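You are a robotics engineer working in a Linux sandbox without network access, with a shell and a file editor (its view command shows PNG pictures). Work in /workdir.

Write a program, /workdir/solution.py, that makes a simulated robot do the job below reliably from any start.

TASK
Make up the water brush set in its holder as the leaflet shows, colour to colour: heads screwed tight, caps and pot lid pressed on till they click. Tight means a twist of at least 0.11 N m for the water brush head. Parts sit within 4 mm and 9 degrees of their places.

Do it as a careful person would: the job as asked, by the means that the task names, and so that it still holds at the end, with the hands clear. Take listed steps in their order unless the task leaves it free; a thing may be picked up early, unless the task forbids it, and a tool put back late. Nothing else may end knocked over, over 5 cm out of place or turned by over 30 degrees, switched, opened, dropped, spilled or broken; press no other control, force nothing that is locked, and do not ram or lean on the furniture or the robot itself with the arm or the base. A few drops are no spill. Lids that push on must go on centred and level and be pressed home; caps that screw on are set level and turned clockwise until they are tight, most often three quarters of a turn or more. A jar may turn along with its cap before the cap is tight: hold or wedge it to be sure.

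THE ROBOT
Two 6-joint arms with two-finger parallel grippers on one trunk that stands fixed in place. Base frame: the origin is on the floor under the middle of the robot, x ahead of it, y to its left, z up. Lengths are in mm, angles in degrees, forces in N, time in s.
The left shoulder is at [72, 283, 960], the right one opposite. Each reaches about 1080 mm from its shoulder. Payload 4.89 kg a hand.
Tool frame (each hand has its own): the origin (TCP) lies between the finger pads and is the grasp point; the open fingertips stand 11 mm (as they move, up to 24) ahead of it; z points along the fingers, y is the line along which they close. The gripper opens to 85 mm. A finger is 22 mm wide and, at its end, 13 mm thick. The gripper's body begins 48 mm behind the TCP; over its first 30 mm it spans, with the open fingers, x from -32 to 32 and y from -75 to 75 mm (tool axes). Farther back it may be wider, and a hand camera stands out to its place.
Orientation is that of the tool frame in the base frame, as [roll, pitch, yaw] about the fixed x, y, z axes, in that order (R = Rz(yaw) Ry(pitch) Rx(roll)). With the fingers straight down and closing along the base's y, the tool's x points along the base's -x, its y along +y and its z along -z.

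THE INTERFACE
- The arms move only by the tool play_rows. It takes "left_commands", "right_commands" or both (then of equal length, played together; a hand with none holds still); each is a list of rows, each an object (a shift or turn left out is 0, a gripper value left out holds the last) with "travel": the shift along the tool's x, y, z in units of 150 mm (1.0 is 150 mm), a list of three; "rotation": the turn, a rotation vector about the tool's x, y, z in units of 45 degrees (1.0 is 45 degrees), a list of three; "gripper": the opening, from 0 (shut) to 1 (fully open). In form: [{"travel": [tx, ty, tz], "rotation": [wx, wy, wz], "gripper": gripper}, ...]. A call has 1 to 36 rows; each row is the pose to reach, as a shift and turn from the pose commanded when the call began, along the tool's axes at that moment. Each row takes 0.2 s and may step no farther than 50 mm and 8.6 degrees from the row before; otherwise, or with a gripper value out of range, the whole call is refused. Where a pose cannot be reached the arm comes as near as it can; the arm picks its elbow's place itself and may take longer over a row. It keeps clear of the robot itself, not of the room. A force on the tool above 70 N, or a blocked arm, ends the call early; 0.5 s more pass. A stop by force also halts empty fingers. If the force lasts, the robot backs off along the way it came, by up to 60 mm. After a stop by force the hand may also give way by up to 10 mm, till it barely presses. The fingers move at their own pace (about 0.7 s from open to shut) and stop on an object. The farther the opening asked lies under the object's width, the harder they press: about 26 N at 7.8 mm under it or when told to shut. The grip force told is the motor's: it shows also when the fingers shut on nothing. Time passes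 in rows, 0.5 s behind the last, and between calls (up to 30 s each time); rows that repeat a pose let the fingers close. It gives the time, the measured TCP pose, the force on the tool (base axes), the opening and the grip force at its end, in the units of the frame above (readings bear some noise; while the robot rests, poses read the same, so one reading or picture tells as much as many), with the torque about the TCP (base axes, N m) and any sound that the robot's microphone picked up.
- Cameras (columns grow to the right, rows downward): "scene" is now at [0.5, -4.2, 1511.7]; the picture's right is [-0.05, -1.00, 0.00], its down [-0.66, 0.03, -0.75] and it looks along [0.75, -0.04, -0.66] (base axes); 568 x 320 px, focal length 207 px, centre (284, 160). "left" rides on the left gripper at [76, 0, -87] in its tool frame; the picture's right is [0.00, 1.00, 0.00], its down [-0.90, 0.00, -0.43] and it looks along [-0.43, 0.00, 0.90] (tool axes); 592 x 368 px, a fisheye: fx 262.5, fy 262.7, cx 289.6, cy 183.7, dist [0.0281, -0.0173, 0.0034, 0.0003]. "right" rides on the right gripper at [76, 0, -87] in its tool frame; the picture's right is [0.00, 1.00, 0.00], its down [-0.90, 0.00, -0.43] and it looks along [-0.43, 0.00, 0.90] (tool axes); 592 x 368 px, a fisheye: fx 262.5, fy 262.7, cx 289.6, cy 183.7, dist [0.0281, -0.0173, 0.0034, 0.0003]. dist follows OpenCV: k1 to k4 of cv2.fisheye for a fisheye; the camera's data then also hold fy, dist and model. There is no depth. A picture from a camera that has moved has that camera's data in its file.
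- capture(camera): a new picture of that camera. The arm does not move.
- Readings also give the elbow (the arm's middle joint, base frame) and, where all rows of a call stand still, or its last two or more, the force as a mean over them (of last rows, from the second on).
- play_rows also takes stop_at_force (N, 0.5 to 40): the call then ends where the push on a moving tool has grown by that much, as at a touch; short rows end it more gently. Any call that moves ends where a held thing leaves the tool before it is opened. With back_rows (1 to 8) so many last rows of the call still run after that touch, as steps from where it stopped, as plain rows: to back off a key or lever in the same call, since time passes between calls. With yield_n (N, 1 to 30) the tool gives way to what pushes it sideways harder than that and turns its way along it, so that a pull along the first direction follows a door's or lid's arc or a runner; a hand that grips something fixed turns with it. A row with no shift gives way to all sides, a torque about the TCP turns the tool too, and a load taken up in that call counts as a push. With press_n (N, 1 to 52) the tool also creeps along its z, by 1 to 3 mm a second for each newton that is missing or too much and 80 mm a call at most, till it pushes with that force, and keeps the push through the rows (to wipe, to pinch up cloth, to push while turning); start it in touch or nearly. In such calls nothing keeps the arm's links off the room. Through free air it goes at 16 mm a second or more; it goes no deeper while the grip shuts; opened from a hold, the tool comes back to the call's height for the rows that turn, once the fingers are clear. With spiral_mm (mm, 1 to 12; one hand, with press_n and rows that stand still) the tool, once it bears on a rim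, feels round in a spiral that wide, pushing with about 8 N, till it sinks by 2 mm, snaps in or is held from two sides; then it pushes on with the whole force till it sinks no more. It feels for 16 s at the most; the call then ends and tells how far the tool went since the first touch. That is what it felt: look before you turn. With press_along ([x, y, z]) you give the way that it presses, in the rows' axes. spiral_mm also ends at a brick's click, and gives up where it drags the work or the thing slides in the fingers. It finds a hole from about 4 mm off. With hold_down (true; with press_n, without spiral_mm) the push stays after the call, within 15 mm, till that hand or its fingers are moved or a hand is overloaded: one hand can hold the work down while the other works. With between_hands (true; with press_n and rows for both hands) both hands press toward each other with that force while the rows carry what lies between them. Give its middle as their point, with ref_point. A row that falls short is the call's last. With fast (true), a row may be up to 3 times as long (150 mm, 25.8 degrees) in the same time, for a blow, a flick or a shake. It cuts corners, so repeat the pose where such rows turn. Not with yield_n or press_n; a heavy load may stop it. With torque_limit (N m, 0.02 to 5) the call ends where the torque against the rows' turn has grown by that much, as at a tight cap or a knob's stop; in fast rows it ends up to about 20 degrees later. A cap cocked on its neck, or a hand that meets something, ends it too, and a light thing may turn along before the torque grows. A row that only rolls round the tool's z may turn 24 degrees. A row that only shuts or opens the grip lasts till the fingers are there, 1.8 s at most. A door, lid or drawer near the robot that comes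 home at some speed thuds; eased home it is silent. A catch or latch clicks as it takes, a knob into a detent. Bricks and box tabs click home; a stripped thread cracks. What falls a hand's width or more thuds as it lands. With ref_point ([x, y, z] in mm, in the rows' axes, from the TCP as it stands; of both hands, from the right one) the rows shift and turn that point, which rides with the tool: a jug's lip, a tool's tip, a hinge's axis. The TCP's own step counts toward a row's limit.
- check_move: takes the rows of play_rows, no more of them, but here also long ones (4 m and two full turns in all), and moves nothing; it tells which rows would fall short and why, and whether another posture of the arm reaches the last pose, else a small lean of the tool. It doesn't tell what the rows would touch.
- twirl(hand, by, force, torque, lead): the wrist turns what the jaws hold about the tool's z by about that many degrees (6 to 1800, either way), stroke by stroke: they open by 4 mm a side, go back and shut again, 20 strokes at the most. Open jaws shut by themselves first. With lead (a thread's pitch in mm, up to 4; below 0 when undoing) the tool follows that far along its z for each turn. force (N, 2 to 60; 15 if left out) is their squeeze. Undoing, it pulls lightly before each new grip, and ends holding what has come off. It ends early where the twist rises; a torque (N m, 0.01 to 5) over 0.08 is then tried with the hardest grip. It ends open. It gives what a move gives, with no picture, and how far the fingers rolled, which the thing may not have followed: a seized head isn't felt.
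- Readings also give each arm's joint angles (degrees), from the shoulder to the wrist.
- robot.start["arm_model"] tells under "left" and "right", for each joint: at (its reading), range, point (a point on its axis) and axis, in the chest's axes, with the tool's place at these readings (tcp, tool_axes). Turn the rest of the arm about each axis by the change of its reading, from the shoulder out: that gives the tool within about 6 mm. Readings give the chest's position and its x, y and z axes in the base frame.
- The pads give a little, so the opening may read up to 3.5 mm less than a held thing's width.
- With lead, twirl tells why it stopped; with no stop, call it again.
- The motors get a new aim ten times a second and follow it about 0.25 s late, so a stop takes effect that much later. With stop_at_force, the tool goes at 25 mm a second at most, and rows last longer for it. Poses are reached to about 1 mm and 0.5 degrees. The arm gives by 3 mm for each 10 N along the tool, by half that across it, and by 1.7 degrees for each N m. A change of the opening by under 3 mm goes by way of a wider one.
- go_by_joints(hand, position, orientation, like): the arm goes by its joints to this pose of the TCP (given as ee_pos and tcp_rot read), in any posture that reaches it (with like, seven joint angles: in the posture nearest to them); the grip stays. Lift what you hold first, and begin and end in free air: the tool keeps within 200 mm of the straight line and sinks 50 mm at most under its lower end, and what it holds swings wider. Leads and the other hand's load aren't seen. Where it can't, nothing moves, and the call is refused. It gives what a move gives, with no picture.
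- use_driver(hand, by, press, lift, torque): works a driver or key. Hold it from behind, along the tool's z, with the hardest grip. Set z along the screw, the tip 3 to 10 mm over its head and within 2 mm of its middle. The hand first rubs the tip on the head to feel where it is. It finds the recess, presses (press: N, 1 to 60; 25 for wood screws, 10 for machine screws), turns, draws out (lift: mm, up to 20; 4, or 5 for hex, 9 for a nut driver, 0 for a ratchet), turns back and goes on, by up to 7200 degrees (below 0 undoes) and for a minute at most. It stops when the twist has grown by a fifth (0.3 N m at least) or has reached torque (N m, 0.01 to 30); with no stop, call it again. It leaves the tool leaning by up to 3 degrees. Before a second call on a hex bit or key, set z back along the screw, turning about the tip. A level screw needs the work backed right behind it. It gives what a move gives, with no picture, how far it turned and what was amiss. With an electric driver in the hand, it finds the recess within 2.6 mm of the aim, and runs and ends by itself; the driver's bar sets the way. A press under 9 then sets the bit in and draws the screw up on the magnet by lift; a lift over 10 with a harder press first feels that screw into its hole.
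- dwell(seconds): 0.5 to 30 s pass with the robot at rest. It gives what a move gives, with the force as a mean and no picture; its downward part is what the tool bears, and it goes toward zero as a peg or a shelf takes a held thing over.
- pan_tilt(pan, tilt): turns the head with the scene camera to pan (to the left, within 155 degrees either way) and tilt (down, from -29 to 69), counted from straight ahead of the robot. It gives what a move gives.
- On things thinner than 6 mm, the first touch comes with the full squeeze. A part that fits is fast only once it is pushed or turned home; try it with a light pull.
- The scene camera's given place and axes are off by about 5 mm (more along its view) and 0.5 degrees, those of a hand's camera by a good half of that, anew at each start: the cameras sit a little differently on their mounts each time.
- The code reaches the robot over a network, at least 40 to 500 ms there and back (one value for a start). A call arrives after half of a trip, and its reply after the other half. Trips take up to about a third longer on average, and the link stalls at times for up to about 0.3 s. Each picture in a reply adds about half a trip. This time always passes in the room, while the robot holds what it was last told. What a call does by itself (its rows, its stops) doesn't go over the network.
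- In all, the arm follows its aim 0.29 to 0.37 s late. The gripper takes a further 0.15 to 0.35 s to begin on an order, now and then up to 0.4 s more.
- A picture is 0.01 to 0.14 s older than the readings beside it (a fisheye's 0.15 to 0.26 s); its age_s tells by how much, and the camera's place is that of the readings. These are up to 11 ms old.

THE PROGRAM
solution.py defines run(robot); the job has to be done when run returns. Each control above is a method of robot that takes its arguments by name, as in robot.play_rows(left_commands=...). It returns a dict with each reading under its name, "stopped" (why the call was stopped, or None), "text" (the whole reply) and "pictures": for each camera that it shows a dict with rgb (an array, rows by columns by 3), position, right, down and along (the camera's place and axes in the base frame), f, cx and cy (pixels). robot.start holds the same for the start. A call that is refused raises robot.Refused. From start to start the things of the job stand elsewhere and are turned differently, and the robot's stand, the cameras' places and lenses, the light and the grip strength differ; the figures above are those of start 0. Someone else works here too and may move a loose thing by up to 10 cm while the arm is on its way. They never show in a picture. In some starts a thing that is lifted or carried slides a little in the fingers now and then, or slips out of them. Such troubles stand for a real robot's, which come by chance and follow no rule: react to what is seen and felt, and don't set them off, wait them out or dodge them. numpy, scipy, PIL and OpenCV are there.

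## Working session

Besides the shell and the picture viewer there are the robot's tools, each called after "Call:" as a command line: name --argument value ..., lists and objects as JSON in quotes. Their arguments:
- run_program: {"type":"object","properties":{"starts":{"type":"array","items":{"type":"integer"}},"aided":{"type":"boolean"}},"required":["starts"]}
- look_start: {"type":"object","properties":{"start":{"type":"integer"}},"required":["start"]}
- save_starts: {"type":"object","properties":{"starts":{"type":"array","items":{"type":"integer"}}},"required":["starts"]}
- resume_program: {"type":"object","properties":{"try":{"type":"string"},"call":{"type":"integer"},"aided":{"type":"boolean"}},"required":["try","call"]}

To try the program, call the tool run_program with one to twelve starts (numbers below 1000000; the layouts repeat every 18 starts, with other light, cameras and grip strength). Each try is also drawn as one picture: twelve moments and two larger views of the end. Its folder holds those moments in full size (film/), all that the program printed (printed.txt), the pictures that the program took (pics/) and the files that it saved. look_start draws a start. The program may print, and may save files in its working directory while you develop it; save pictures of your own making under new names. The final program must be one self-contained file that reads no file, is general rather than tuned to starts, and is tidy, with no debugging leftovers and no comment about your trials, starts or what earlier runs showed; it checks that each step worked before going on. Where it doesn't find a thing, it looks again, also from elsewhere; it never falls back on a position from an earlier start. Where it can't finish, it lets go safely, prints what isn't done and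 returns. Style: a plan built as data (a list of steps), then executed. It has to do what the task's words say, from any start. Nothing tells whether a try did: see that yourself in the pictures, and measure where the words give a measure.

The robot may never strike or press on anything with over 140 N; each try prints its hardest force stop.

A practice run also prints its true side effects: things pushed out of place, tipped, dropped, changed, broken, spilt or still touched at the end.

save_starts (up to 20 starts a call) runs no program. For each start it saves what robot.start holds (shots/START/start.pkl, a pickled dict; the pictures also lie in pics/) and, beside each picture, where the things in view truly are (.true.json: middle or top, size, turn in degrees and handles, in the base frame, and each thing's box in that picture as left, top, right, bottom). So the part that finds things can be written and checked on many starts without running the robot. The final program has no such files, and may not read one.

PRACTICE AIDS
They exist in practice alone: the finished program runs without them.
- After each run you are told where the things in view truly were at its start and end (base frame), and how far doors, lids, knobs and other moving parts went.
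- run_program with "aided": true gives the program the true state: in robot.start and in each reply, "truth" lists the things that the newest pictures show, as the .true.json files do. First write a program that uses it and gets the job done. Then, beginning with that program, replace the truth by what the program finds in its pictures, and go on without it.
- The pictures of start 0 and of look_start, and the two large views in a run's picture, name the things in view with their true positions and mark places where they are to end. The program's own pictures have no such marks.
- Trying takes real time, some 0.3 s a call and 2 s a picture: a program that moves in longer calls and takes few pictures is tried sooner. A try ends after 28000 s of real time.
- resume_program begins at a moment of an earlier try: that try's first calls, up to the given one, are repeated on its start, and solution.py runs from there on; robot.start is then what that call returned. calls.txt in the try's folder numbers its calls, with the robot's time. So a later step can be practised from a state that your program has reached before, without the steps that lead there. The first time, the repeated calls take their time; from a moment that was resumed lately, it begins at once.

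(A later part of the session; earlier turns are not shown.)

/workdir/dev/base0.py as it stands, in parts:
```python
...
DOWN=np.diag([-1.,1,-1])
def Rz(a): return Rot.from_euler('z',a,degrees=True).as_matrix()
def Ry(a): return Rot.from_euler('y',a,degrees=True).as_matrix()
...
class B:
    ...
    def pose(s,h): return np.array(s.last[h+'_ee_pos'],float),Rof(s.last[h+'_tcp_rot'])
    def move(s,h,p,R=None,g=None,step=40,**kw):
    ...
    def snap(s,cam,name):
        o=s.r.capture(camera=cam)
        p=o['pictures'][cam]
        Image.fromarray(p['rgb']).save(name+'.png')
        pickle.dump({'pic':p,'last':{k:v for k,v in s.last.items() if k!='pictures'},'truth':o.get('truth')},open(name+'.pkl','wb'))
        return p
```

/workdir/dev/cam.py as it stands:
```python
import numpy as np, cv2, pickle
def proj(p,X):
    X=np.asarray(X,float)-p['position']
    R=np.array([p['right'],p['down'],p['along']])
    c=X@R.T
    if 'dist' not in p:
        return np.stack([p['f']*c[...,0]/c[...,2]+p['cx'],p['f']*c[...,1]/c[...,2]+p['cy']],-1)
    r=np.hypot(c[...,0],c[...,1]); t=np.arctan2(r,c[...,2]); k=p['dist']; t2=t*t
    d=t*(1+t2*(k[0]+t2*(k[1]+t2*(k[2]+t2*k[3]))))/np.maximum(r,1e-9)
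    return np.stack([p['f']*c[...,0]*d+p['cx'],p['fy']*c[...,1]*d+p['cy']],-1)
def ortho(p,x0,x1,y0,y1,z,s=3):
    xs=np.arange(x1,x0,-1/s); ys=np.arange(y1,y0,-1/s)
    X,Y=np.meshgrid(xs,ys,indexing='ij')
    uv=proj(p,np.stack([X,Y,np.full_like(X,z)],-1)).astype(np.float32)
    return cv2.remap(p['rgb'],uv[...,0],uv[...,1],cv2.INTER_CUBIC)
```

View /workdir/pics/t.png

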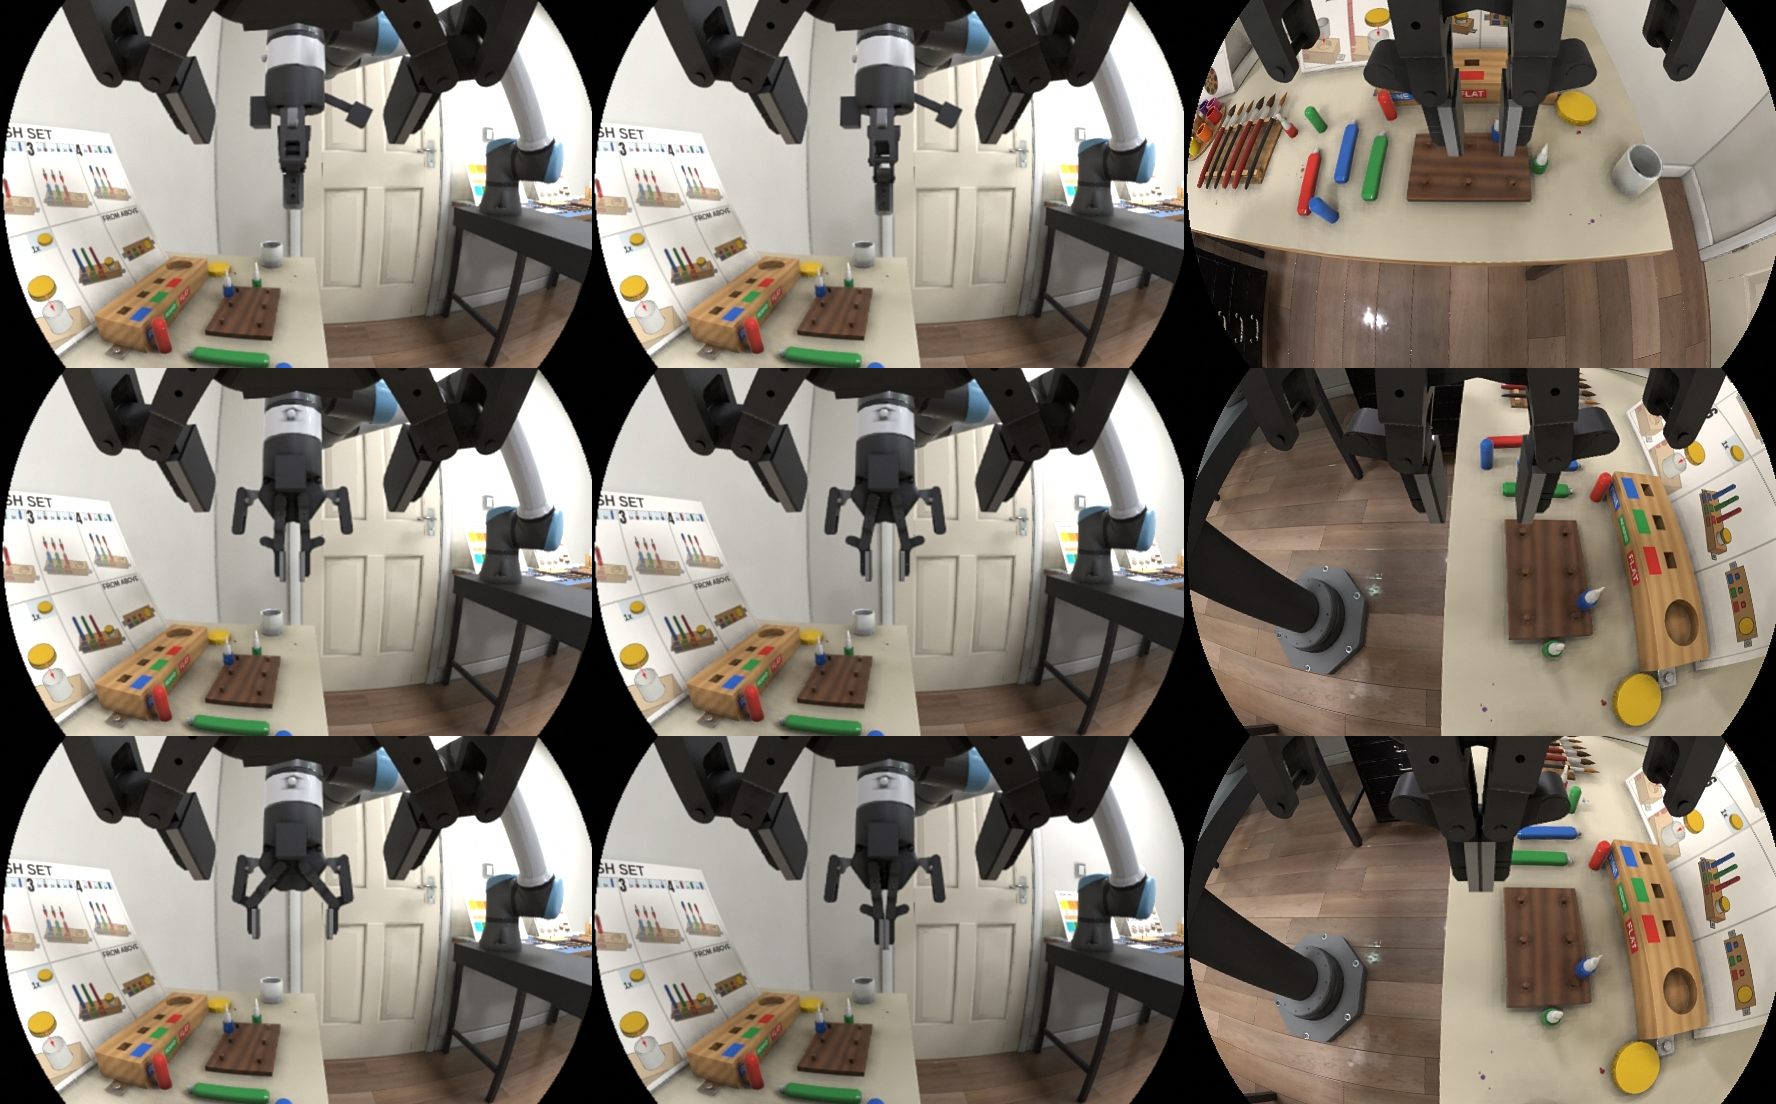

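```bash
cd /workdir; python3 -c "
import sys; sys.path.insert(0,'dev')
from cam import *
from scipy.spatial.transform import Rotation as Rot
D=[pickle.load(open(f'runs/004_start0/a{i}.pkl','rb')) for i in range(9)]
for i,h in ((0,'left'),(2,'right'),(5,'right')):
    p=D[i]['pic'];L=D[i]['last'];R=Rot.from_euler('xyz',L[h+'_tcp_rot'],degrees=True).as_matrix()
    print(R.T@(p['position']-L[h+'_ee_pos']),R.T@p['along'],R.T@p['right'])
ims=[]
s=2.4
for i in (1,3,6):
    p=D[i]['pic'];t=np.array(D[i]['last']['right_ee_pos'])
    Z,X=np.meshgrid(np.arange(200,-40,-1/s),np.arange(-110,110,1/s),indexing='ij')
    uv=proj(p,t+np.stack([X,0*X,Z],-1)).astype(np.float32)
    im=cv2.remap(p['rgb'],uv[...,0],uv[...,1],cv2.INTER_CUBIC)
    im=(255*(im/255.)**.6).astype(np.uint8)
    for z in range(-40,200,20):
        cv2.putText(im,str(z),(0,int((200-z)*s)),0,.35,(255,0,0))
        for x in range(-100,101,20): cv2.circle(im,(int((x+110)*s),int((200-z)*s)),1,(255,0,0),-1)
    ims.append(im)
cv2.imwrite('pics/t.png',np.hstack(ims)[...,::-1])
"
```

```text
[ 76.70424161  -0.90155449 -87.05260776] [-0.42989632  0.0012599   0.90288223] [ 7.12125824e-04  1.00000371e+00 -1.03781803e-03]
[ 76.6  -0.8 -86.6] [-4.300e-01  9.000e-04  9.028e-01] [ 1.2e-03  1.0e+00 -3.0e-04]
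[ 77.4          0.15044731 -86.19986871] [-4.31100000e-01  6.25186865e-04  9.02302465e-01] [1.30000000e-03 1.00000144e+00 4.53309551e-05]
```

View /workdir/pics/t.png

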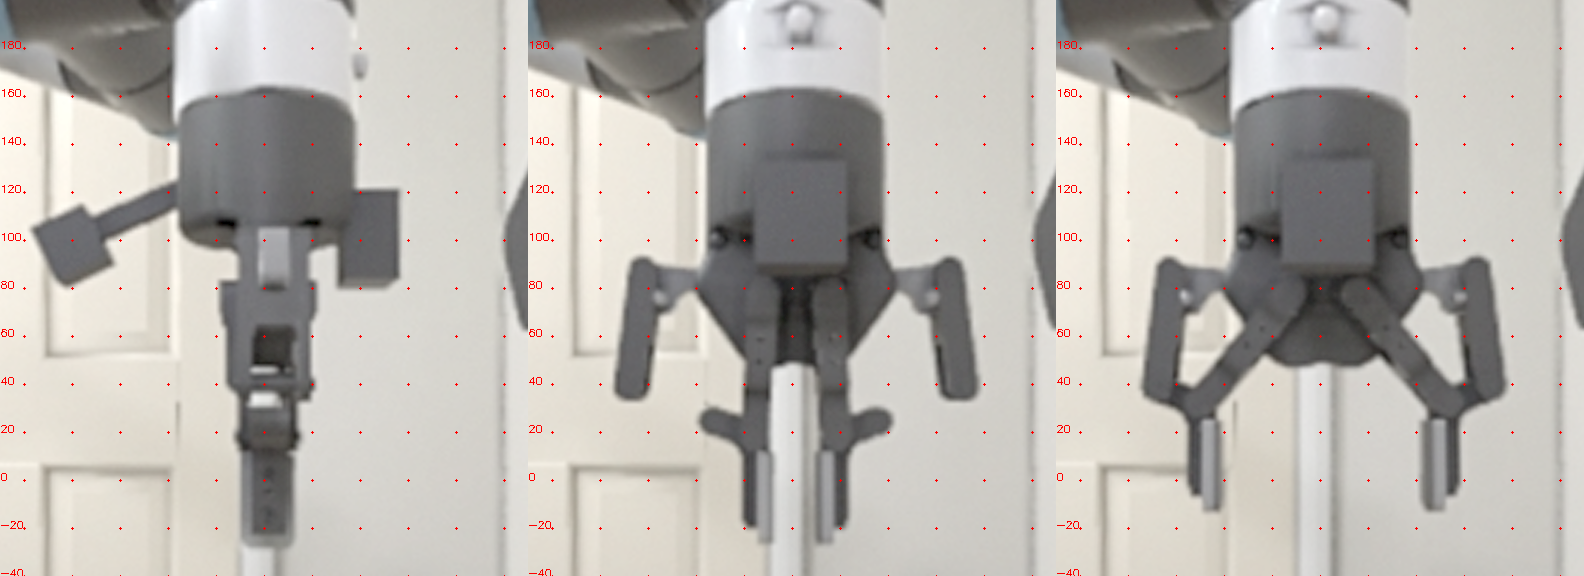

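```bash
cd /workdir; cat dev/base0.py > solution.py; cat >> solution.py <<'EOF'
def run(robot):
    b=B(robot)
    V=[([780,-50,950],0,0),([800,-30,870],0,10),([840,-100,850],0,20),([820,0,860],30,15),([820,-80,860],-30,15),([830,-50,880],60,0),([830,-50,880],90,0),([840,-50,880],140,0),([840,-50,870],-60,0),([840,-50,870],-120,0),([800,-50,870],-165,0),([760,-50,830],0,0),([880,-50,830],0,20)]
    for i,(p,yaw,lean) in enumerate(V):
        if i==8: b.move('right',[820,-50,880],DOWN)
        if i==11: b.move('right',[820,-50,880],Rz(-80)@DOWN)
        b.move('right',p,Rz(yaw)@Ry(-lean)@DOWN); b.last=robot.dwell(seconds=0.5)
        q=b.snap('right','r%d'%i)
        t,R=b.pose('right'); print(i,np.round(R.T@(q['position']-t),2),np.round(R.T@q['along'],4),np.round(R.T@q['right'],4))
    print(robot.capture(camera='right')['text'])
    b.move('right',[650,-300,950],DOWN)
    for i,(p,yaw,lean) in enumerate(V):
        p=[p[0]-20,p[1]+70,p[2]]
        if i==8: b.move('left',[800,20,880],DOWN)
        if i==11: b.move('left',[800,20,880],Rz(-80)@DOWN)
        b.move('left',p,Rz(yaw)@Ry(-lean)@DOWN); b.last=robot.dwell(seconds=0.5)
        q=b.snap('left','l%d'%i)
        t,R=b.pose('left'); print(i,np.round(R.T@(q['position']-t),2),np.round(R.T@q['along'],4),np.round(R.T@q['right'],4),t)
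EOF
```

```text
(no output)
```

Call:
run_program --starts '[0]'

```text
start 0: the program ran to its end; ended at 108 s after 84 calls; force stops 0; side effects: none; picture: runs/005_start0/film.png
truly, at the start (base frame, mm): water brush barrel middle [785.0, 82.0, 746.0], turned -86.0 degrees; water brush barrel middle [764.0, 39.0, 746.0], turned -90.0 degrees; water brush barrel middle [744.0, 125.0, 746.0], turned -85.0 degrees; water pot middle [748.0, -245.0, 761.0], turned 0.0 degrees; water brush head middle [796.0, -96.0, 771.0], turned -117.0 degrees; water brush cap middle [703.0, 83.0, 760.0], turned -149.0 degrees; water brush head middle [761.0, -139.0, 763.0], turned -145.0 degrees; water brush cap middle [825.0, 137.0, 760.0], turned -136.0 degrees; water brush head middle [821.0, 189.0, 762.0], turned 118.0 degrees; water brush cap middle [837.0, 36.0, 760.0], turned 121.0 degrees; water pot lid middle [846.0, -197.0, 746.0], turned -129.0 degrees; thin brush middle [812.0, 349.0, 755.0], turned -90.0 degrees; thick brush middle [812.0, 376.0, 757.0], turned -90.0 degrees; thin brush middle [812.0, 320.0, 755.0], turned -90.0 degrees; thick brush middle [812.0, 289.0, 757.0], turned -90.0 degrees; notched board middle [797.0, 305.0, 748.0], turned -90.0 degrees
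truly, at the end (base frame, mm): water brush barrel middle [785.0, 82.0, 746.0], turned -86.0 degrees; water brush barrel middle [764.0, 39.0, 746.0], turned -90.0 degrees; water brush barrel middle [744.0, 125.0, 746.0], turned -85.0 degrees; water pot middle [748.0, -245.0, 761.0], turned 0.0 degrees; water brush head middle [796.0, -96.0, 771.0], turned -117.0 degrees; water brush cap middle [703.0, 83.0, 760.0], turned -149.0 degrees; water brush head middle [761.0, -139.0, 763.0], turned -145.0 degrees; water brush cap middle [825.0, 137.0, 760.0], turned -136.0 degrees; water brush head middle [821.0, 189.0, 762.0], turned 118.0 degrees; water brush cap middle [837.0, 36.0, 760.0], turned 121.0 degrees; water pot lid middle [846.0, -197.0, 746.0], turned -129.0 degrees; peg board middle [762.0, -65.0, 747.0], turned -90.0 degrees; water brush leaflet middle [1036.0, 21.0, 873.0], turned -94.0 degrees; thin brush middle [812.0, 233.0, 755.0], turned -90.0 degrees; thick brush middle [812.0, 260.0, 757.0], turned -90.0 degrees; thick brush middle [812.0, 289.0, 757.0], turned -90.0 degrees
0 [ 76.7  -0.6 -86. ] [-4.304e-01  7.000e-04  9.027e-01] [ 1.4e-03  1.0e+00 -1.0e-04]
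1 [ 76.8   -0.45 -86.61] [-4.303e-01  3.000e-04  9.026e-01] [8.e-04 1.e+00 1.e-04]
2 [ 76.78  -0.45 -86.39] [-0.4312  0.0014  0.9023] [ 0.0012  1.     -0.001 ]
3 [ 7.714e+01 -8.000e-02 -8.645e+01] [-4.306e-01 -1.000e-04  9.027e-01] [6.e-04 1.e+00 3.e-04]
4 [ 76.38  -0.81 -86.21] [-0.4299  0.0011  0.9028] [ 8.e-04  1.e+00 -8.e-04]
5 [ 7.706e+01  7.000e-02 -8.633e+01] [-4.303e-01  4.000e-04  9.028e-01] [2.e-03 1.e+00 5.e-04]
6 [ 77.05   0.27 -86.43] [-4.305e-01  7.000e-04  9.026e-01] [2.1e-03 1.0e+00 3.0e-04]
7 [ 76.29   0.35 -86.63] [-4.305e-01  6.000e-04  9.026e-01] [ 0.0014  1.     -0.    ]
8 [ 75.66  -0.48 -86.5 ] [-0.4302  0.0011  0.9028] [ 9.000e-04  9.999e-01 -8.000e-04]
9 [ 75.4  -0.  -86.6] [-0.4298  0.0017  0.9029] [ 0.0018  1.     -0.001 ]
10 [ 75.64   0.26 -86.51] [-4.295e-01  1.000e-04  9.030e-01] [1.0000e-03 1.0001e+00 4.0000e-04]
11 [ 76.65  -0.65 -86.64] [-4.298e-01  5.000e-04  9.030e-01] [1.6e-03 1.0e+00 3.0e-04]
12 [ 76.72  -0.67 -86.56] [-4.304e-01  8.000e-04  9.027e-01] [ 1.6e-03  1.0e+00 -1.0e-04]
taken
0 [ 77.6   0.5 -86.4] [-4.304e-01  5.000e-04  9.027e-01] [1.6e-03 1.0e+00 2.0e-04] [760.5  18.2 952.5]
1 [ 77.17   1.   -86.7 ] [-4.303e-01  7.000e-04  9.026e-01] [ 4.e-04  1.e+00 -7.e-04] [779.1  40.3 869.1]
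2 [ 77.13   0.32 -86.64] [-0.4305  0.0015  0.9026] [ 1.7e-03  1.0e+00 -7.0e-04] [820.1 -27.8 849.4]
3 [ 76.91   0.73 -86.66] [-4.297e-01  9.000e-04  9.029e-01] [ 5.e-04  1.e+00 -7.e-04] [800.4  71.4 859.3]
4 [ 77.17  -0.27 -86.52] [-0.4302  0.002   0.9028] [ 0.002   1.     -0.0013] [800.5 -12.9 861.2]
5 [ 76.51   1.09 -86.63] [-4.302e-01  8.000e-04  9.027e-01] [ 1.7e-03  1.0e+00 -1.0e-04] [809.1  20.1 879. ]
6 [ 75.8    1.13 -86.57] [-4.308e-01  4.000e-04  9.025e-01] [ 7.e-04  1.e+00 -1.e-04] [810.1  20.  880.4]
7 [ 75.29   0.32 -86.4 ] [-4.302e-01 -1.000e-04  9.027e-01] [1.2e-03 1.0e+00 7.0e-04] [820.5  21.5 880. ]
8 [ 77.16  -0.8  -86.43] [-0.4301  0.0012  0.9028] [ 2.e-03  1.e+00 -4.e-04] [819.4  19.4 868.6]
9 [ 76.3   -1.1  -86.18] [-4.309e-01  3.000e-04  9.025e-01] [1.2e-03 1.0e+00 3.0e-04] [820.2  20.  871.1]
10 [ 75.46  -0.7  -86.27] [-4.297e-01  2.000e-04  9.030e-01] [1.5e-03 1.0e+00 5.0e-04] [779.1  20.4 870.6]
11 [ 77.11   0.47 -86.53] [-0.4299  0.      0.9028] [9.e-04 1.e+00 4.e-04] [738.9  21.9 829.6]
12 [ 77.23   0.4  -86.64] [-0.4306  0.0015  0.9026] [ 0.0011  1.     -0.0011] [860.   18.5 830.7]
```

```bash
cd /workdir; cat > dev/ba.py <<'EOF'
import sys; sys.path.insert(0,'dev')
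from cam import *
from scipy.spatial.transform import Rotation as Rot
from scipy.optimize import least_squares
from scipy.ndimage import map_coordinates
run=sys.argv[1]
def model(q):
    x,y,z,yaw,pitch,lx,lw,ll,sw,sl,rx,ry,rr=q
    P=[];N=[];K=[]
    def rect(cx,cy,a,b,k):
        for sgn in(-1,1):
            for t in np.linspace(-.7,.7,7): P.append([cx+sgn*a/2,cy+t*b/2]);N.append([sgn,0]);K.append(k)
            for t in np.linspace(-.55,.55,4): P.append([cx+t*a/2,cy+sgn*b/2]);N.append([0,sgn]);K.append(k)
    for i in(-1,0,1): rect(lx,i*pitch,lw,ll,0); rect(0,i*pitch,sw,sl,1)
    for a in np.arange(0,6.28,.2): P.append([rx+rr*np.cos(a),ry+rr*np.sin(a)]);N.append([np.cos(a),np.sin(a)]);K.append(2)
    R=Rot.from_euler('z',yaw,degrees=True).as_matrix()
    P=np.c_[P,np.zeros(len(P))]@R.T+[x,y,z]; N=np.c_[N,np.zeros(len(N))]@R.T
    return P,N,np.array(K)
def cam(d,h,c,mode):
    p=dict(d['pic'])
    if mode=='tcp':
        R=Rot.from_euler('xyz',d['last'][h+'_tcp_rot'],degrees=True).as_matrix()
        p['position']=np.array(d['last'][h+'_ee_pos'])+R@[76.3,0,-86.5]
        C=np.array([[0,1,0],[-.9026,0,-.4304],[-.4304,0,.9026]])@R.T
    else: C=np.array([p['right'],p['down'],p['along']])
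    p['position']=p['position']+c[:3]@C
    C=Rot.from_rotvec(c[3:6],degrees=True).as_matrix()@C
    p['right'],p['down'],p['along']=C
    if len(c)>6: p['f']=p['f']*(1+c[6]/100);p['fy']=p['fy']*(1+c[6]/100);p['cx']=p['cx']+c[7];p['cy']=p['cy']+c[8]
    return p
def edges(p,P,N,w):
    u=proj(p,P); T=np.cross(N,[0,0,1]); t=proj(p,P+T*.5)-u; n=np.c_[t[:,1],-t[:,0]]; n/=np.linalg.norm(n,axis=1)[:,None]
    n*=np.sign(((proj(p,P+N*.5)-u)*n).sum(1))[:,None]
    s=np.arange(-w,w+.01,.25); uv=u[:,None]+n[:,None]*s[None,:,None]
    im=cv2.remap(p['rgb'].astype(np.float32),uv[...,0].astype(np.float32),uv[...,1].astype(np.float32),cv2.INTER_LINEAR)
    a=im[:,:3].mean(1);b=im[:,-3:].mean(1);d=a-b
    f=((im-b[:,None])*d[:,None]).sum(2)/np.maximum((d*d).sum(1),1)[:,None]
    e=-w+np.trapezoid(np.clip(f,0,1),s,axis=1)
    ok=(np.linalg.norm(d,axis=1)>35)&(b[:,0]>b[:,2]*1.5)&(b[:,0]>90)&(b[:,1]>b[:,0]*.55)
    return u+n*e[:,None],n,ok
for h in('right','left'):
  D=[pickle.load(open(f'{run}/{h[0]}{i}.pkl','rb')) for i in range(13)]
  for mode,nc in(('tcp',6),('cam',6),('cam',9)):
    q=np.r_[890,-18,776,0,45,-24,16,30,14,19,-2,-110,23,np.zeros(nc)].astype(float)
    for w in(7,6,4,3,3):
        P,N,K=model(q[:13]); E=[edges(cam(d,h,q[13:],mode),P,N,w) for d in D]
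        def res(q,split=False):
            P,N,K=model(q[:13])
            r=[(((proj(cam(d,h,q[13:],mode),P)-e)*n).sum(1))[ok] for d,(e,n,ok) in zip(D,E)]
            return r if split else np.concatenate(r)
        q=least_squares(res,q,loss='soft_l1',f_scale=.3).x
    print(h,mode,np.round(q[:13],2),np.round(q[13:],2),'\n  ',np.round([1.48*np.median(np.abs(r)) for r in res(q,True)],2))
EOF
python3 dev/ba.py runs/005_start0
```

```text
right tcp [ 8.9054e+02 -2.0010e+01  7.7645e+02 -1.0000e-02  4.4970e+01 -2.4520e+01
  1.5880e+01  2.9880e+01  1.3240e+01  1.8420e+01 -2.0400e+00 -1.0966e+02
  2.2840e+01] [-1.98 -0.14  3.27  0.19  0.1   0.  ] 
   [0.21 0.2  0.34 0.26 0.24 0.18 0.18 0.22 0.36 0.26 0.4  0.3  0.28]
right cam [ 8.9026e+02 -2.0510e+01  7.7520e+02  5.0000e-02  4.4960e+01 -2.4530e+01
  1.5900e+01  2.9870e+01  1.3270e+01  1.8420e+01 -2.0400e+00 -1.0970e+02
  2.2870e+01] [-1.83 -1.18  4.24  0.32  0.17  0.  ] 
   [0.11 0.19 0.24 0.24 0.17 0.16 0.2  0.26 0.13 0.25 0.32 0.43 0.29]
right cam [ 8.9027e+02 -2.0520e+01  7.7517e+02  2.0000e-02  4.4950e+01 -2.4530e+01
  1.5900e+01  2.9870e+01  1.3270e+01  1.8410e+01 -1.9900e+00 -1.0967e+02
  2.2870e+01] [-1.85 -1.47  3.86 -0.17  0.37  0.    0.22 -0.95 -2.6 ] 
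   [0.15 0.19 0.22 0.21 0.19 0.17 0.16 0.28 0.13 0.21 0.28 0.35 0.2 ]
left tcp [ 8.9068e+02 -2.0100e+01  7.7594e+02 -4.0000e-02  4.5030e+01 -2.4450e+01
  1.5790e+01  2.9790e+01  1.3000e+01  1.8300e+01 -2.2200e+00 -1.0963e+02
  2.2760e+01] [-0.72 -0.4  -3.06  0.24  0.2   0.  ] 
   [0.21 0.17 0.24 0.29 0.19 0.2  0.22 0.29 0.18 0.2  0.21 0.33 0.19]
left cam [ 8.8960e+02 -1.9410e+01  7.7628e+02  2.0000e-02  4.4960e+01 -2.4400e+01
  1.5760e+01  2.9740e+01  1.2980e+01  1.8270e+01 -2.1700e+00 -1.0942e+02
  2.2700e+01] [-0.69 -0.14 -3.12  0.24  0.23  0.  ] 
   [0.28 0.25 0.26 0.22 0.21 0.22 0.14 0.23 0.14 0.22 0.17 0.32 0.17]
left cam [ 889.59  -19.45  776.17    0.     44.96  -24.41   15.77   29.74   12.99
   18.27   -2.09 -109.46   22.73] [-0.81 -0.33 -2.65  0.01  0.34 -0.02 -0.15 -0.63 -1.2 ] 
   [0.23 0.23 0.23 0.23 0.21 0.21 0.15 0.22 0.14 0.21 0.19 0.31 0.21]
```

```bash
cd /workdir; cat > dev/base1.py <<'EOF'
import numpy as np, pickle, time, json
from scipy.spatial.transform import Rotation as Rot
from PIL import Image
A=lambda *v: np.array(v,float)
UP=A(0,0,1)
def Rof(rpy): return Rot.from_euler('xyz',rpy,degrees=True).as_matrix()
DOWN=np.diag([-1.,1,-1])
def rot(v): return Rot.from_rotvec(v,degrees=True).as_matrix()
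def Rz(a): return rot([0,0,a])
def Ry(a): return rot([0,a,0])
def Rx(a): return rot([a,0,0])
def att(heading,lean,flip=False): return Rz(heading)@Ry(-lean)@DOWN@Rz(180 if flip else 0)
def ik(h,p,R):
    side=1 if h=='right' else -1
    w=p-242*R[:,2]-A(60,-420*side,960)
    th=np.arctan2(w[1],w[0])-np.arcsin(134*side/np.hypot(w[0],w[1]))
    n=A(-np.sin(th),np.cos(th),0); r=A(np.cos(th),np.sin(th),0)
    u=np.cross(R[:,2],n);u/=np.linalg.norm(u)
    w1=w-100*u; d=np.hypot(w1@r,w1[2])
    el=np.degrees(np.arccos(np.clip((d*d-425**2-392**2)/(2*425*392),-1,1)))
    roll=np.degrees(np.arctan2(np.cross(-u,R[:,0])@R[:,2],-u@R[:,0]))
    return np.degrees(th),d,el,roll
def split(R):
    ax=np.cross(-UP,R[:,2]); s=np.linalg.norm(ax); v=ax/max(s,1e-9)*np.degrees(np.arctan2(s,-R[2,2]))
    Q=rot(v).T@R@DOWN
    return v,np.degrees(np.arctan2(Q[1,0],Q[0,0]))
class B:
    def __init__(s,robot):
        s.r=robot; s.last=robot.start
    def pose(s,h): return np.array(s.last[h+'_ee_pos'],float),Rof(s.last[h+'_tcp_rot'])
    def play(s,h,poses,g=None,**kw):
        while poses:
            p0,R0=s.pose(h); rows=[]
            for p,R in poses[:36]:
                row={'travel':list(R0.T@(p-p0)/150),'rotation':list(Rot.from_matrix(R0.T@R).as_rotvec(degrees=True)/45)}
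                if g is not None: row['gripper']=g/85
                rows.append(row)
            poses=poses[36:]
            s.last=s.r.play_rows(**{h+'_commands':rows},**kw)
        return s.last
    def move(s,h,p,R=None,g=None,step=35,fine=False,**kw):
        p0,R0=s.pose(h); p=np.array(p,float)
        if R is None: R=R0
        v0,a0=split(R0); v1,a1=split(R)
        i0,i1=ik(h,p0,R0),ik(h,p,R)
        want=-(i1[3]-i0[3])+(i1[0]-i0[0])
        a1+=360*round((want-(a1-a0))/360)
        n=int(max(1,np.ceil(np.linalg.norm(p-p0)/step),np.ceil((np.linalg.norm(v1-v0)+abs(a1-a0))/7.5)))
        s.play(h,[(p0+(p-p0)*t,rot(v0+(v1-v0)*t)@Rz(a0+(a1-a0)*t)@DOWN) for t in np.arange(1,n+1)/n]+([(p,R)]*2 if fine else []),g,**kw)
        if fine: s.play(h,[(p,R)]*2)
        return s.last
    def shift(s,h,d,**kw):
        return s.move(h,s.pose(h)[0]+d,**kw)
    def grip(s,h,g):
        s.last=s.r.play_rows(**{h+'_commands':[{'gripper':g/85}]*2}); return s.last[h+'_finger_gap']
    def pr(s,h,t=''):
        L=s.last; ex={k:v for k,v in L.items() if not k.startswith(('left_','right_','chest','head pan','text','truth','pictures','time','stopped','right joints','left joints'))}
        print(t,'t',L['time'],*[L.get(h+k) for k in('_ee_pos','_tcp_rot','_wrist_force','_moment','_finger_gap','_gripper_force')],L['stopped'],ex or '')
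    def snap(s,cam,name=None,show=None):
        o=s.r.capture(camera=cam)
        p=o['pictures'][cam]
        if name:
            Image.fromarray(p['rgb']).save(name+'.png')
            pickle.dump({'cam':cam,'pic':p,'last':{k:v for k,v in s.last.items() if k!='pictures'},'truth':o.get('truth')},open(name+'.pkl','wb'))
        s.truth=o.get('truth')
        if show:
            for t in s.truth:
                if show in t['name'] and t['foot_top_z'][1]>753: print('   ',name,{k:v for k,v in t.items() if k not in('box','size')})
        return p
EOF
cat dev/base1.py > solution.py; cat >> solution.py <<'EOF'
def run(robot):
    b=B(robot); h='right'
    b.move('left',[600,400,1000])
    for g in (0,17,30,50,65,85):
        b.move(h,[690,-150,775],DOWN,g=g,fine=True); print(ik(h,*b.pose(h)),b.last['right_joint angles'])
        b.shift(h,A(0,0,-30),step=1,stop_at_force=3); b.pr(h,'touch %d'%g)
    b.shift(h,A(0,0,80))
    b.move(h,[740,-245,820],att(0,45),fine=True); b.snap(h,'c0'); print(ik(h,*b.pose(h)),b.last['right_joint angles'])
    b.move(h,[790,-139,825],att(0,55),fine=True); b.snap(h,'c1')
    b.move(h,[860,-197,810],att(0,50),fine=True); b.snap(h,'c2')
    b.move(h,[760,-100,880],att(0,30))
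    b.move(h,[715,83,812],att(20,50),fine=True); b.snap(h,'c3')
    b.move(h,[760,83,880],att(20,30))
    b.move(h,[840,70,805],att(0,30),fine=True); b.snap(h,'c4')
    b.move(h,[760,83,880],att(20,30))
    b.move(h,[600,-400,1000],DOWN); h='left'
    b.move(h,[800,189,880],att(0,30))
    b.move(h,[850,189,815],att(0,50),fine=True); b.snap(h,'c5')
    b.move(h,[800,150,880],att(0,30))
    b.move(h,[815,70,800],att(-90,30),fine=True); b.snap(h,'c6');print(ik(h,*b.pose(h)),b.last['left_joint angles'])
    b.move(h,[780,100,860],att(-90,0))
    b.move(h,[800,82,790],att(-190,0),fine=True); b.snap(h,'c7');print(ik(h,*b.pose(h)),b.last['left_joint angles'])
    print(b.truth)
EOF
```

```text
(no output)
```

Call:
run_program --starts '[0]' --aided true

```text
start 0: the program ran to its end; ended at 90 s after 51 calls; force stops 0; side effects: none; picture: runs/006_start0/film.png
truly, at the start (base frame, mm): water brush barrel middle [785.0, 82.0, 746.0], turned -86.0 degrees; water brush barrel middle [764.0, 39.0, 746.0], turned -90.0 degrees; water brush barrel middle [744.0, 125.0, 746.0], turned -85.0 degrees; water pot middle [748.0, -245.0, 761.0], turned 0.0 degrees; water brush head middle [796.0, -96.0, 771.0], turned -117.0 degrees; water brush cap middle [703.0, 83.0, 760.0], turned -149.0 degrees; water brush head middle [761.0, -139.0, 763.0], turned -145.0 degrees; water brush cap middle [825.0, 137.0, 760.0], turned -136.0 degrees; water brush head middle [821.0, 189.0, 762.0], turned 118.0 degrees; water brush cap middle [837.0, 36.0, 760.0], turned 121.0 degrees; water pot lid middle [846.0, -197.0, 746.0], turned -129.0 degrees; thin brush middle [812.0, 349.0, 755.0], turned -90.0 degrees; thick brush middle [812.0, 376.0, 757.0],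 turned -90.0 degrees; thin brush middle [812.0, 320.0, 755.0], turned -90.0 degrees; thick brush middle [812.0, 289.0, 757.0], turned -90.0 degrees; notched board middle [797.0, 305.0, 748.0], turned -90.0 degrees
truly, at the end (base frame, mm): water brush barrel middle [785.0, 82.0, 746.0], turned -86.0 degrees; water brush barrel middle [764.0, 39.0, 746.0], turned -90.0 degrees; water brush barrel middle [744.0, 125.0, 746.0], turned -85.0 degrees; water pot middle [724.0, -199.0, 761.0], turned 2.0 degrees; water brush head middle [796.0, -96.0, 771.0], turned -117.0 degrees; water brush cap middle [703.0, 83.0, 760.0], turned -149.0 degrees; water brush head middle [761.0, -139.0, 763.0], turned -145.0 degrees; water brush cap middle [825.0, 137.0, 760.0], turned -136.0 degrees; water brush head middle [821.0, 189.0, 762.0], turned 118.0 degrees; water brush cap middle [837.0, 36.0, 760.0], turned 121.0 degrees; water pot lid middle [846.0, -197.0, 746.0], turned -129.0 degrees; thin brush middle [812.0, 233.0, 755.0], turned -90.0 degrees; peg board middle [762.0, -65.0, 747.0], turned -90.0 degrees; thick brush middle [812.0, 260.0, 757.0], turned -90.0 degrees; thick brush middle [812.0, 289.0, 757.0], turned -90.0 degrees; notched board middle [797.0, 305.0, 748.0], turned -90.0 degrees
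.4, -82.2]
(np.float64(-15.048621821461458), np.float64(704.2085000749214), np.float64(60.98386792315588), np.float64(174.95144343126836)) [15.0, 55.0, 0.0, 61.0, 116.3, 89.9, -175.0]
[{'name': 'water brush barrel', 'centre': [785.0, 82.0, 746.0], 'size': [17.0, 12.0, 86.0], 'yaw': -86.0, 'tilt': 90, 'foot_top_z': [740.0, 752.0]}, {'name': 'water brush barrel', 'centre': [764.0, 39.0, 746.0], 'size': [17.0, 12.0, 86.0], 'yaw': -90.0, 'tilt': 90, 'foot_top_z': [740.0, 752.0]}, {'name': 'water brush barrel', 'centre': [744.0, 125.0, 746.0], 'size': [17.0, 12.0, 86.0], 'yaw': -85.0, 'tilt': 90, 'foot_top_z': [740.0, 752.0]}, {'name': 'water pot', 'centre': [724.0, -199.0, 761.0], 'size': [44.0, 44.0, 42.0], 'yaw': 2.0, 'tilt': 0, 'foot_top_z': [740.0, 782.0]}, {'name': 'water brush head', 'centre': [796.0, -96.0, 771.0], 'size': [16.0, 16.0, 47.0], 'yaw': -117.0, 'tilt': 0, 'foot_top_z': [748.0, 795.0]}, {'name': 'water brush cap', 'centre': [703.0, 83.0, 760.0], 'size': [16.0, 16.0, 41.0], 'yaw': -149.0, 'tilt': 0, 'foot_top_z': [740.0, 781.0]}, {'name': 'water brush head', 'centre': [761.0, -139.0, 763.0], 'size': [16.0, 16.0, 47.0], 'yaw': -145.0, 'tilt': 0, 'foot_top_z': [740.0, 787.0]}, {'name': 'water brush cap', 'centre': [825.0, 137.0, 760.0], 'size': [16.0, 16.0, 41.0], 'yaw': -136.0, 'tilt': 0, 'foot_top_z': [740.0, 781.0]}, {'name': 'water brush head', 'centre': [821.0, 189.0, 762.0], 'size': [16.0, 16.0, 45.0], 'yaw': 118.0, 'tilt': 0, 'foot_top_z': [740.0, 785.0]}, {'name': 'water brush cap', 'centre': [837.0, 36.0, 760.0], 'size': [16.0, 16.0, 41.0], 'yaw': 121.0, 'tilt': 0, 'foot_top_z': [740.0, 781.0]}, {'name': 'water pot lid', 'centre': [846.0, -197.0, 746.0], 'size': [51.0, 51.0, 11.0], 'yaw': -129.0, 'tilt': 0, 'foot_top_z': [740.0, 751.0]}, {'name': 'thin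 brush', 'centre': [812.0, 233.0, 755.0], 'size': [7.0, 7.0, 170.0], 'yaw': -90.0, 'tilt': 90, 'foot_top_z': [751.0, 760.0]}, {'name': 'peg board', 'centre': [762.0, -65.0, 747.0], 'size': [125.0, 80.0, 15.0], 'yaw': -90.0, 'tilt': 0, 'foot_top_z': [740.0, 755.0]}, {'name': 'thick brush', 'centre': [812.0, 260.0, 757.0], 'size': [12.0, 12.0, 170.0], 'yaw': -90.0, 'tilt': 90, 'foot_top_z': [750.0, 765.0]}, {'name': 'thick brush', 'centre': [812.0, 289.0, 757.0], 'size': [12.0, 12.0, 170.0], 'yaw': -90.0, 'tilt': 90, 'foot_top_z': [750.0, 765.0]}, {'name': 'notched board', 'centre': [797.0, 305.0, 748.0], 'size': [172.0, 110.0, 17.0], 'yaw': -90.0, 'tilt': 0, 'foot_top_z': [740.0, 757.0]}]
```

```bash
cd /workdir/runs/006_start0; head -15 printed.txt | sed 's/np.float64//g' | cut -c1-300; python3 -c "
from PIL import Image
import pickle
W=Image.new('RGB',(592*3,368*3))
for i in range(8):
    W.paste(Image.open(f'c{i}.png').rotate(180),(592*(i%3),368*(i//3)))
    print(i,[t['centre'] for t in pickle.load(open(f'c{i}.pkl','rb'))['truth'] if t['name']=='water pot'])
W.save('/workdir/pics/t.png')
"
```

```text
((11.925373178807845), (574.3956177092969), (90.74952211228027), (11.92536572641791)) [11.9, 41.3, 0.0, 90.7, 132.1, 89.9, 11.9]
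touch 0 t 8.1 [690.7, -149.8, 764.0] [179.9, 0.1, 180.0] [-0.2, -0.6, -0.4] [0.02, -0.01, -0.05] 0.1 21.1 stopped in row 12 (right hand): the force on the tool changed by as much as was asked; the commanded pose now lies on the row's line, as far along as the tool got 
((11.944227262234547), (574.2372027117843), (90.78081415325845), (11.944159302250986)) [11.9, 41.4, 0.0, 90.8, 132.3, 89.9, 11.9]
touch 17 t 13.8 [689.8, -150.3, 764.2] [179.9, 0.1, 180.0] [0.2, -0.4, 0.3] [-0.01, 0.01, -0.02] 17.0 0.1 stopped in row 14 (right hand): the force on the tool changed by as much as was asked; the commanded pose now lies on the row's line, as far along as the tool got 
((11.945993326649113), (574.1633848739787), (90.7953926737822), (11.945925354929912)) [12.0, 41.4, 0.0, 90.8, 132.3, 90.0, 12.0]
touch 30 t 19.5 [690.0, -149.8, 763.3] [179.9, 0.1, 180.0] [0.4, 0.2, 0.4] [0.05, 0.02, -0.02] 30.2 0.0 stopped in row 14 (right hand): the force on the tool changed by as much as was asked; the commanded pose now lies on the row's line, as far along as the tool got 
((12.103677543986842), (575.0899201867215), (90.61227581456293), (12.103953635138962)) [12.1, 41.4, 0.0, 90.6, 132.1, 90.5, 12.1]
touch 50 t 26.0 [690.3, -149.8, 761.2] [-179.6, 0.2, -180.0] [-0.6, 0.9, 1.5] [0.03, 0.02, 0.01] 50.3 0.0 stopped in row 17 (right hand): the force on the tool changed by as much as was asked; the commanded pose now lies on the row's line, as far along as the tool got 
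((11.763954573850073), (575.7021767481114), (90.49111332939988), (11.763983593313416)) [11.8, 41.3, 0.0, 90.5, 131.6, 89.8, 11.8]
touch 65 t 32.9 [689.8, -149.8, 757.5] [179.9, 0.3, 180.0] [0.5, -0.1, -0.5] [-0.02, 0.01, 0.0] 65.4 0.1 stopped in row 20 (right hand): the force on the tool changed by as much as was asked; the commanded pose now lies on the row's line, as far along as the tool got 
((11.872386866831933), (576.1765685746794), (90.39714647289647), (11.87234893278456)) [11.9, 41.5, 0.0, 90.4, 131.7, 89.8, 11.9]
touch 85 t 41.1 [690.5, -150.8, 751.0] [-179.7, 0.2, 180.0] [-0.5, 0.1, 0.3] [0.08, -0.01, 0.03] 85.4 0.2 stopped in row 26 (right hand): the force on the tool changed by as much as was asked; the commanded pose now lies on the row's line, as far along as the tool got 
((4.560869300356095), (452.4973548769275), (112.87742315980101), (3.4405802151395233)) [4.6, 42.1, 0.0, 112.9, 199.9, 93.2, 3.4]
((-7.166704786462586), (679.2060013836752), (67.58899958631551), (82.15184906383158)) [7.2, 54.2, 0.0, 67.5, 125.8, 60.4, -82.2]
((-15.048621821461458), (704.2085000749214), (60.98386792315588), (174.95144343126836)) [15.0, 55.0, 0.0, 61.0, 116.3, 89.9, -175.0]
0 [[724.0, -199.0, 761.0]]
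1 [[724.0, -199.0, 761.0]]
2 [[724.0, -199.0, 761.0]]
3 [[724.0, -199.0, 761.0]]
4 [[724.0, -199.0, 761.0]]
5 [[724.0, -199.0, 761.0]]
6 [[724.0, -199.0, 761.0]]
7 [[724.0, -199.0, 761.0]]
```

View /workdir/pics/t.png

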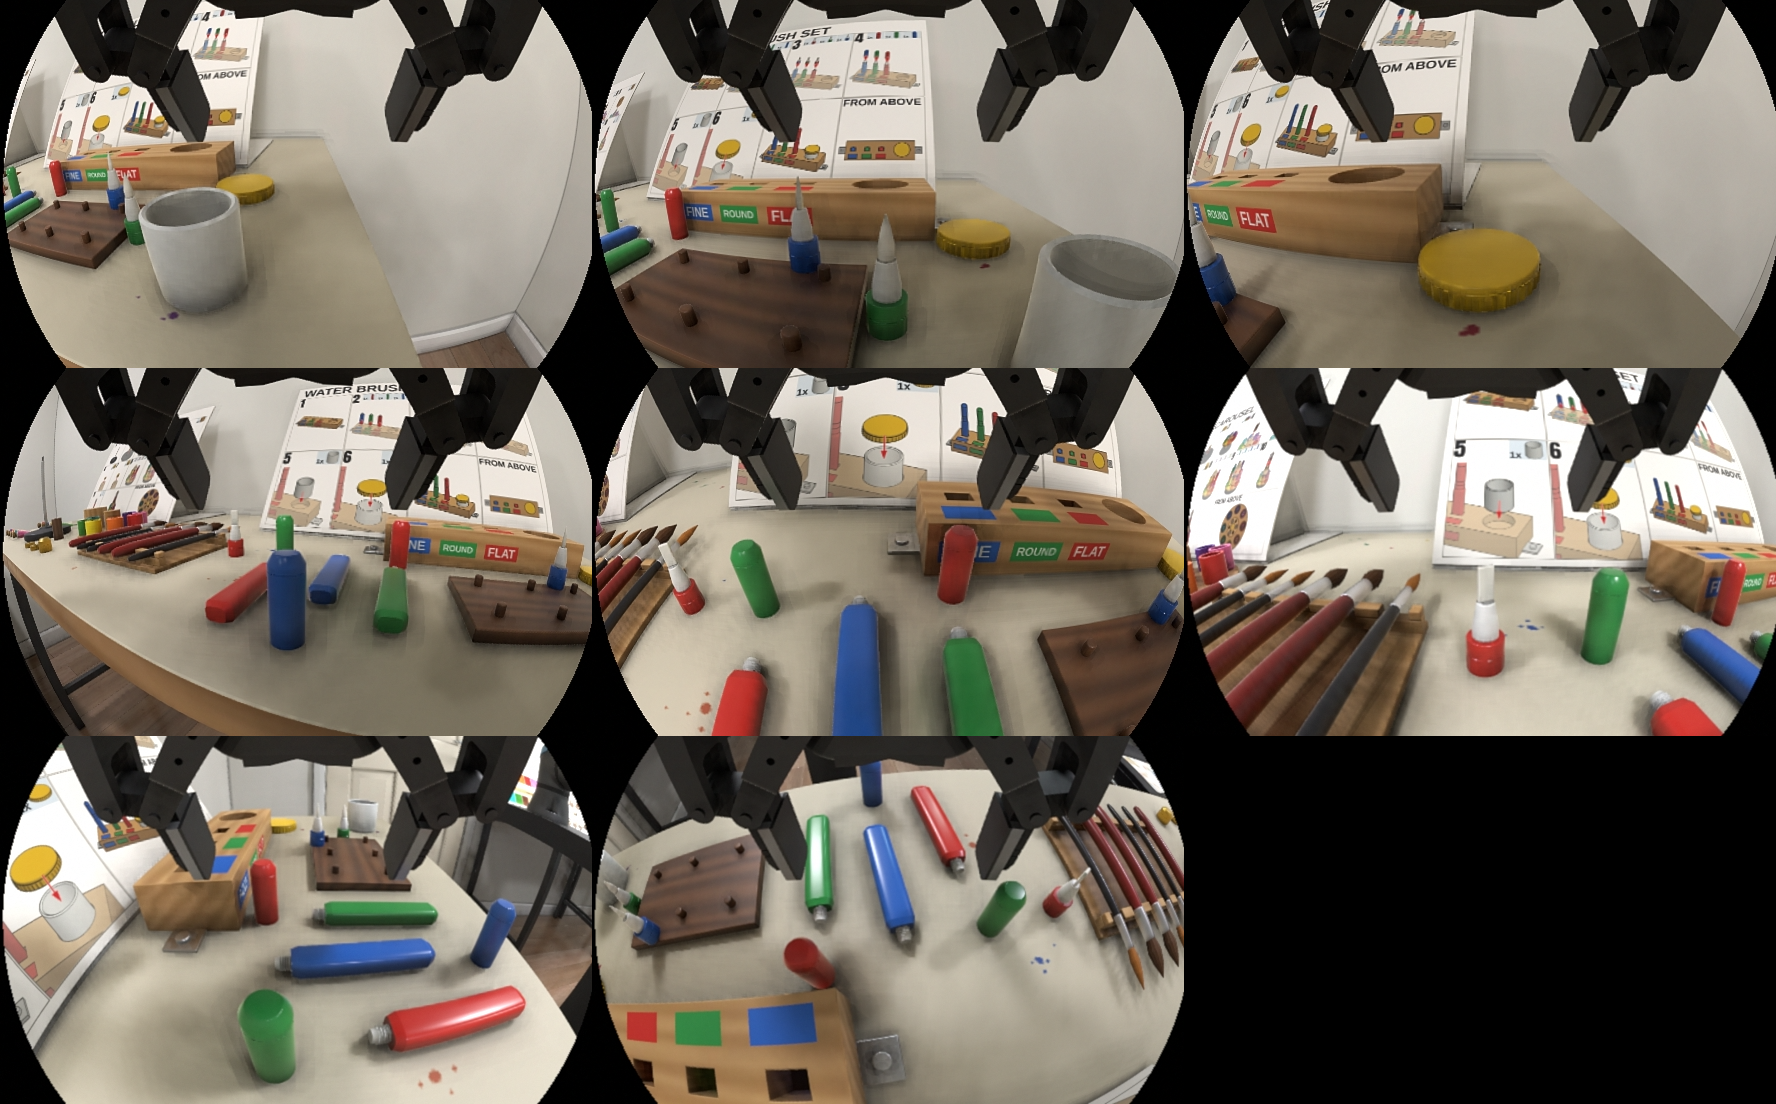

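```bash
cd /workdir; cat >> dev/cam.py <<'EOF'
from scipy.spatial.transform import Rotation as Rot
CAL0={'right':np.array([-1.98,-0.14,3.27,0.19,0.1,0]),'left':np.array([-0.72,-0.4,-3.06,0.24,0.2,0])}
def load(f,cal=CAL0):
    d=pickle.load(open(f,'rb')); h=d['cam']; c=cal[h]
    p=dict(d['pic'])
    R=Rot.from_euler('xyz',d['last'][h+'_tcp_rot'],degrees=True).as_matrix()
    p['position']=np.array(d['last'][h+'_ee_pos'])+R@[76.3,0,-86.5]
    C=np.array([[0,1,0],[-.9026,0,-.4304],[-.4304,0,.9026]])@R.T
    p['position']=p['position']+c[:3]@C
    p['right'],p['down'],p['along']=Rot.from_rotvec(c[3:6],degrees=True).as_matrix()@C
    p['d']=d
    return p
def plane(p,o,ex,ey,xr,yr,s,grid=5):
    Y,X=np.meshgrid(np.arange(yr[1],yr[0],-1/s),np.arange(xr[0],xr[1],1/s),indexing='ij')
    uv=proj(p,np.array(o)+X[...,None]*ex+Y[...,None]*ey).astype(np.float32)
    im=cv2.remap(p['rgb'],uv[...,0],uv[...,1],cv2.INTER_CUBIC)
    if grid:
      for y in range(-100,200,grid):
        if y%(2*grid)==0: cv2.putText(im,str(y),(0,int((yr[1]-y)*s)+3),0,.35,(255,0,255))
        for x in range(-100,101,grid): cv2.circle(im,(int((x-xr[0])*s),int((yr[1]-y)*s)),1,(255,0,255) if x else (0,255,255),-1)
    return im
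def side(p,o,xr,yr,s,grid=5):
    v=np.array(o,float)-p['position']; v[2]=0; v/=np.linalg.norm(v)
    return plane(p,o,np.cross(v,[0,0,1]),np.array([0,0,1.]),xr,yr,s,grid)
EOF
python3 -c "
import sys; sys.path.insert(0,'dev')
from cam import *
P=[load(f'runs/006_start0/c{i}.pkl') for i in range(8)]
s=8
a=np.hstack([side(P[1],[761.5,-139,740],(-15,15),(-10,55),s),side(P[5],[821.5,189,740],(-15,15),(-10,55),s),side(P[3],[703.5,83,740],(-15,15),(-10,55),s),side(P[0],[724.5,-199,740],(-30,30),(-10,55),s),side(P[2],[846.5,-197,740],(-30,30),(-20,45),s)])
ex=np.array([np.cos(.07),np.sin(.07),0]);ey=np.cross([0,0,1],ex)
b=np.hstack([plane(P[7],[785.5,82,746],ex,ey,(-50,55),(-18,18),s),plane(P[6],[785.5,82,746],ex,np.array([0,0,1.]),(-50,55),(-18,18),s)])
cv2.imwrite('pics/t.png',np.vstack([a,b])[...,::-1])
"
```

```text
(no output)
```

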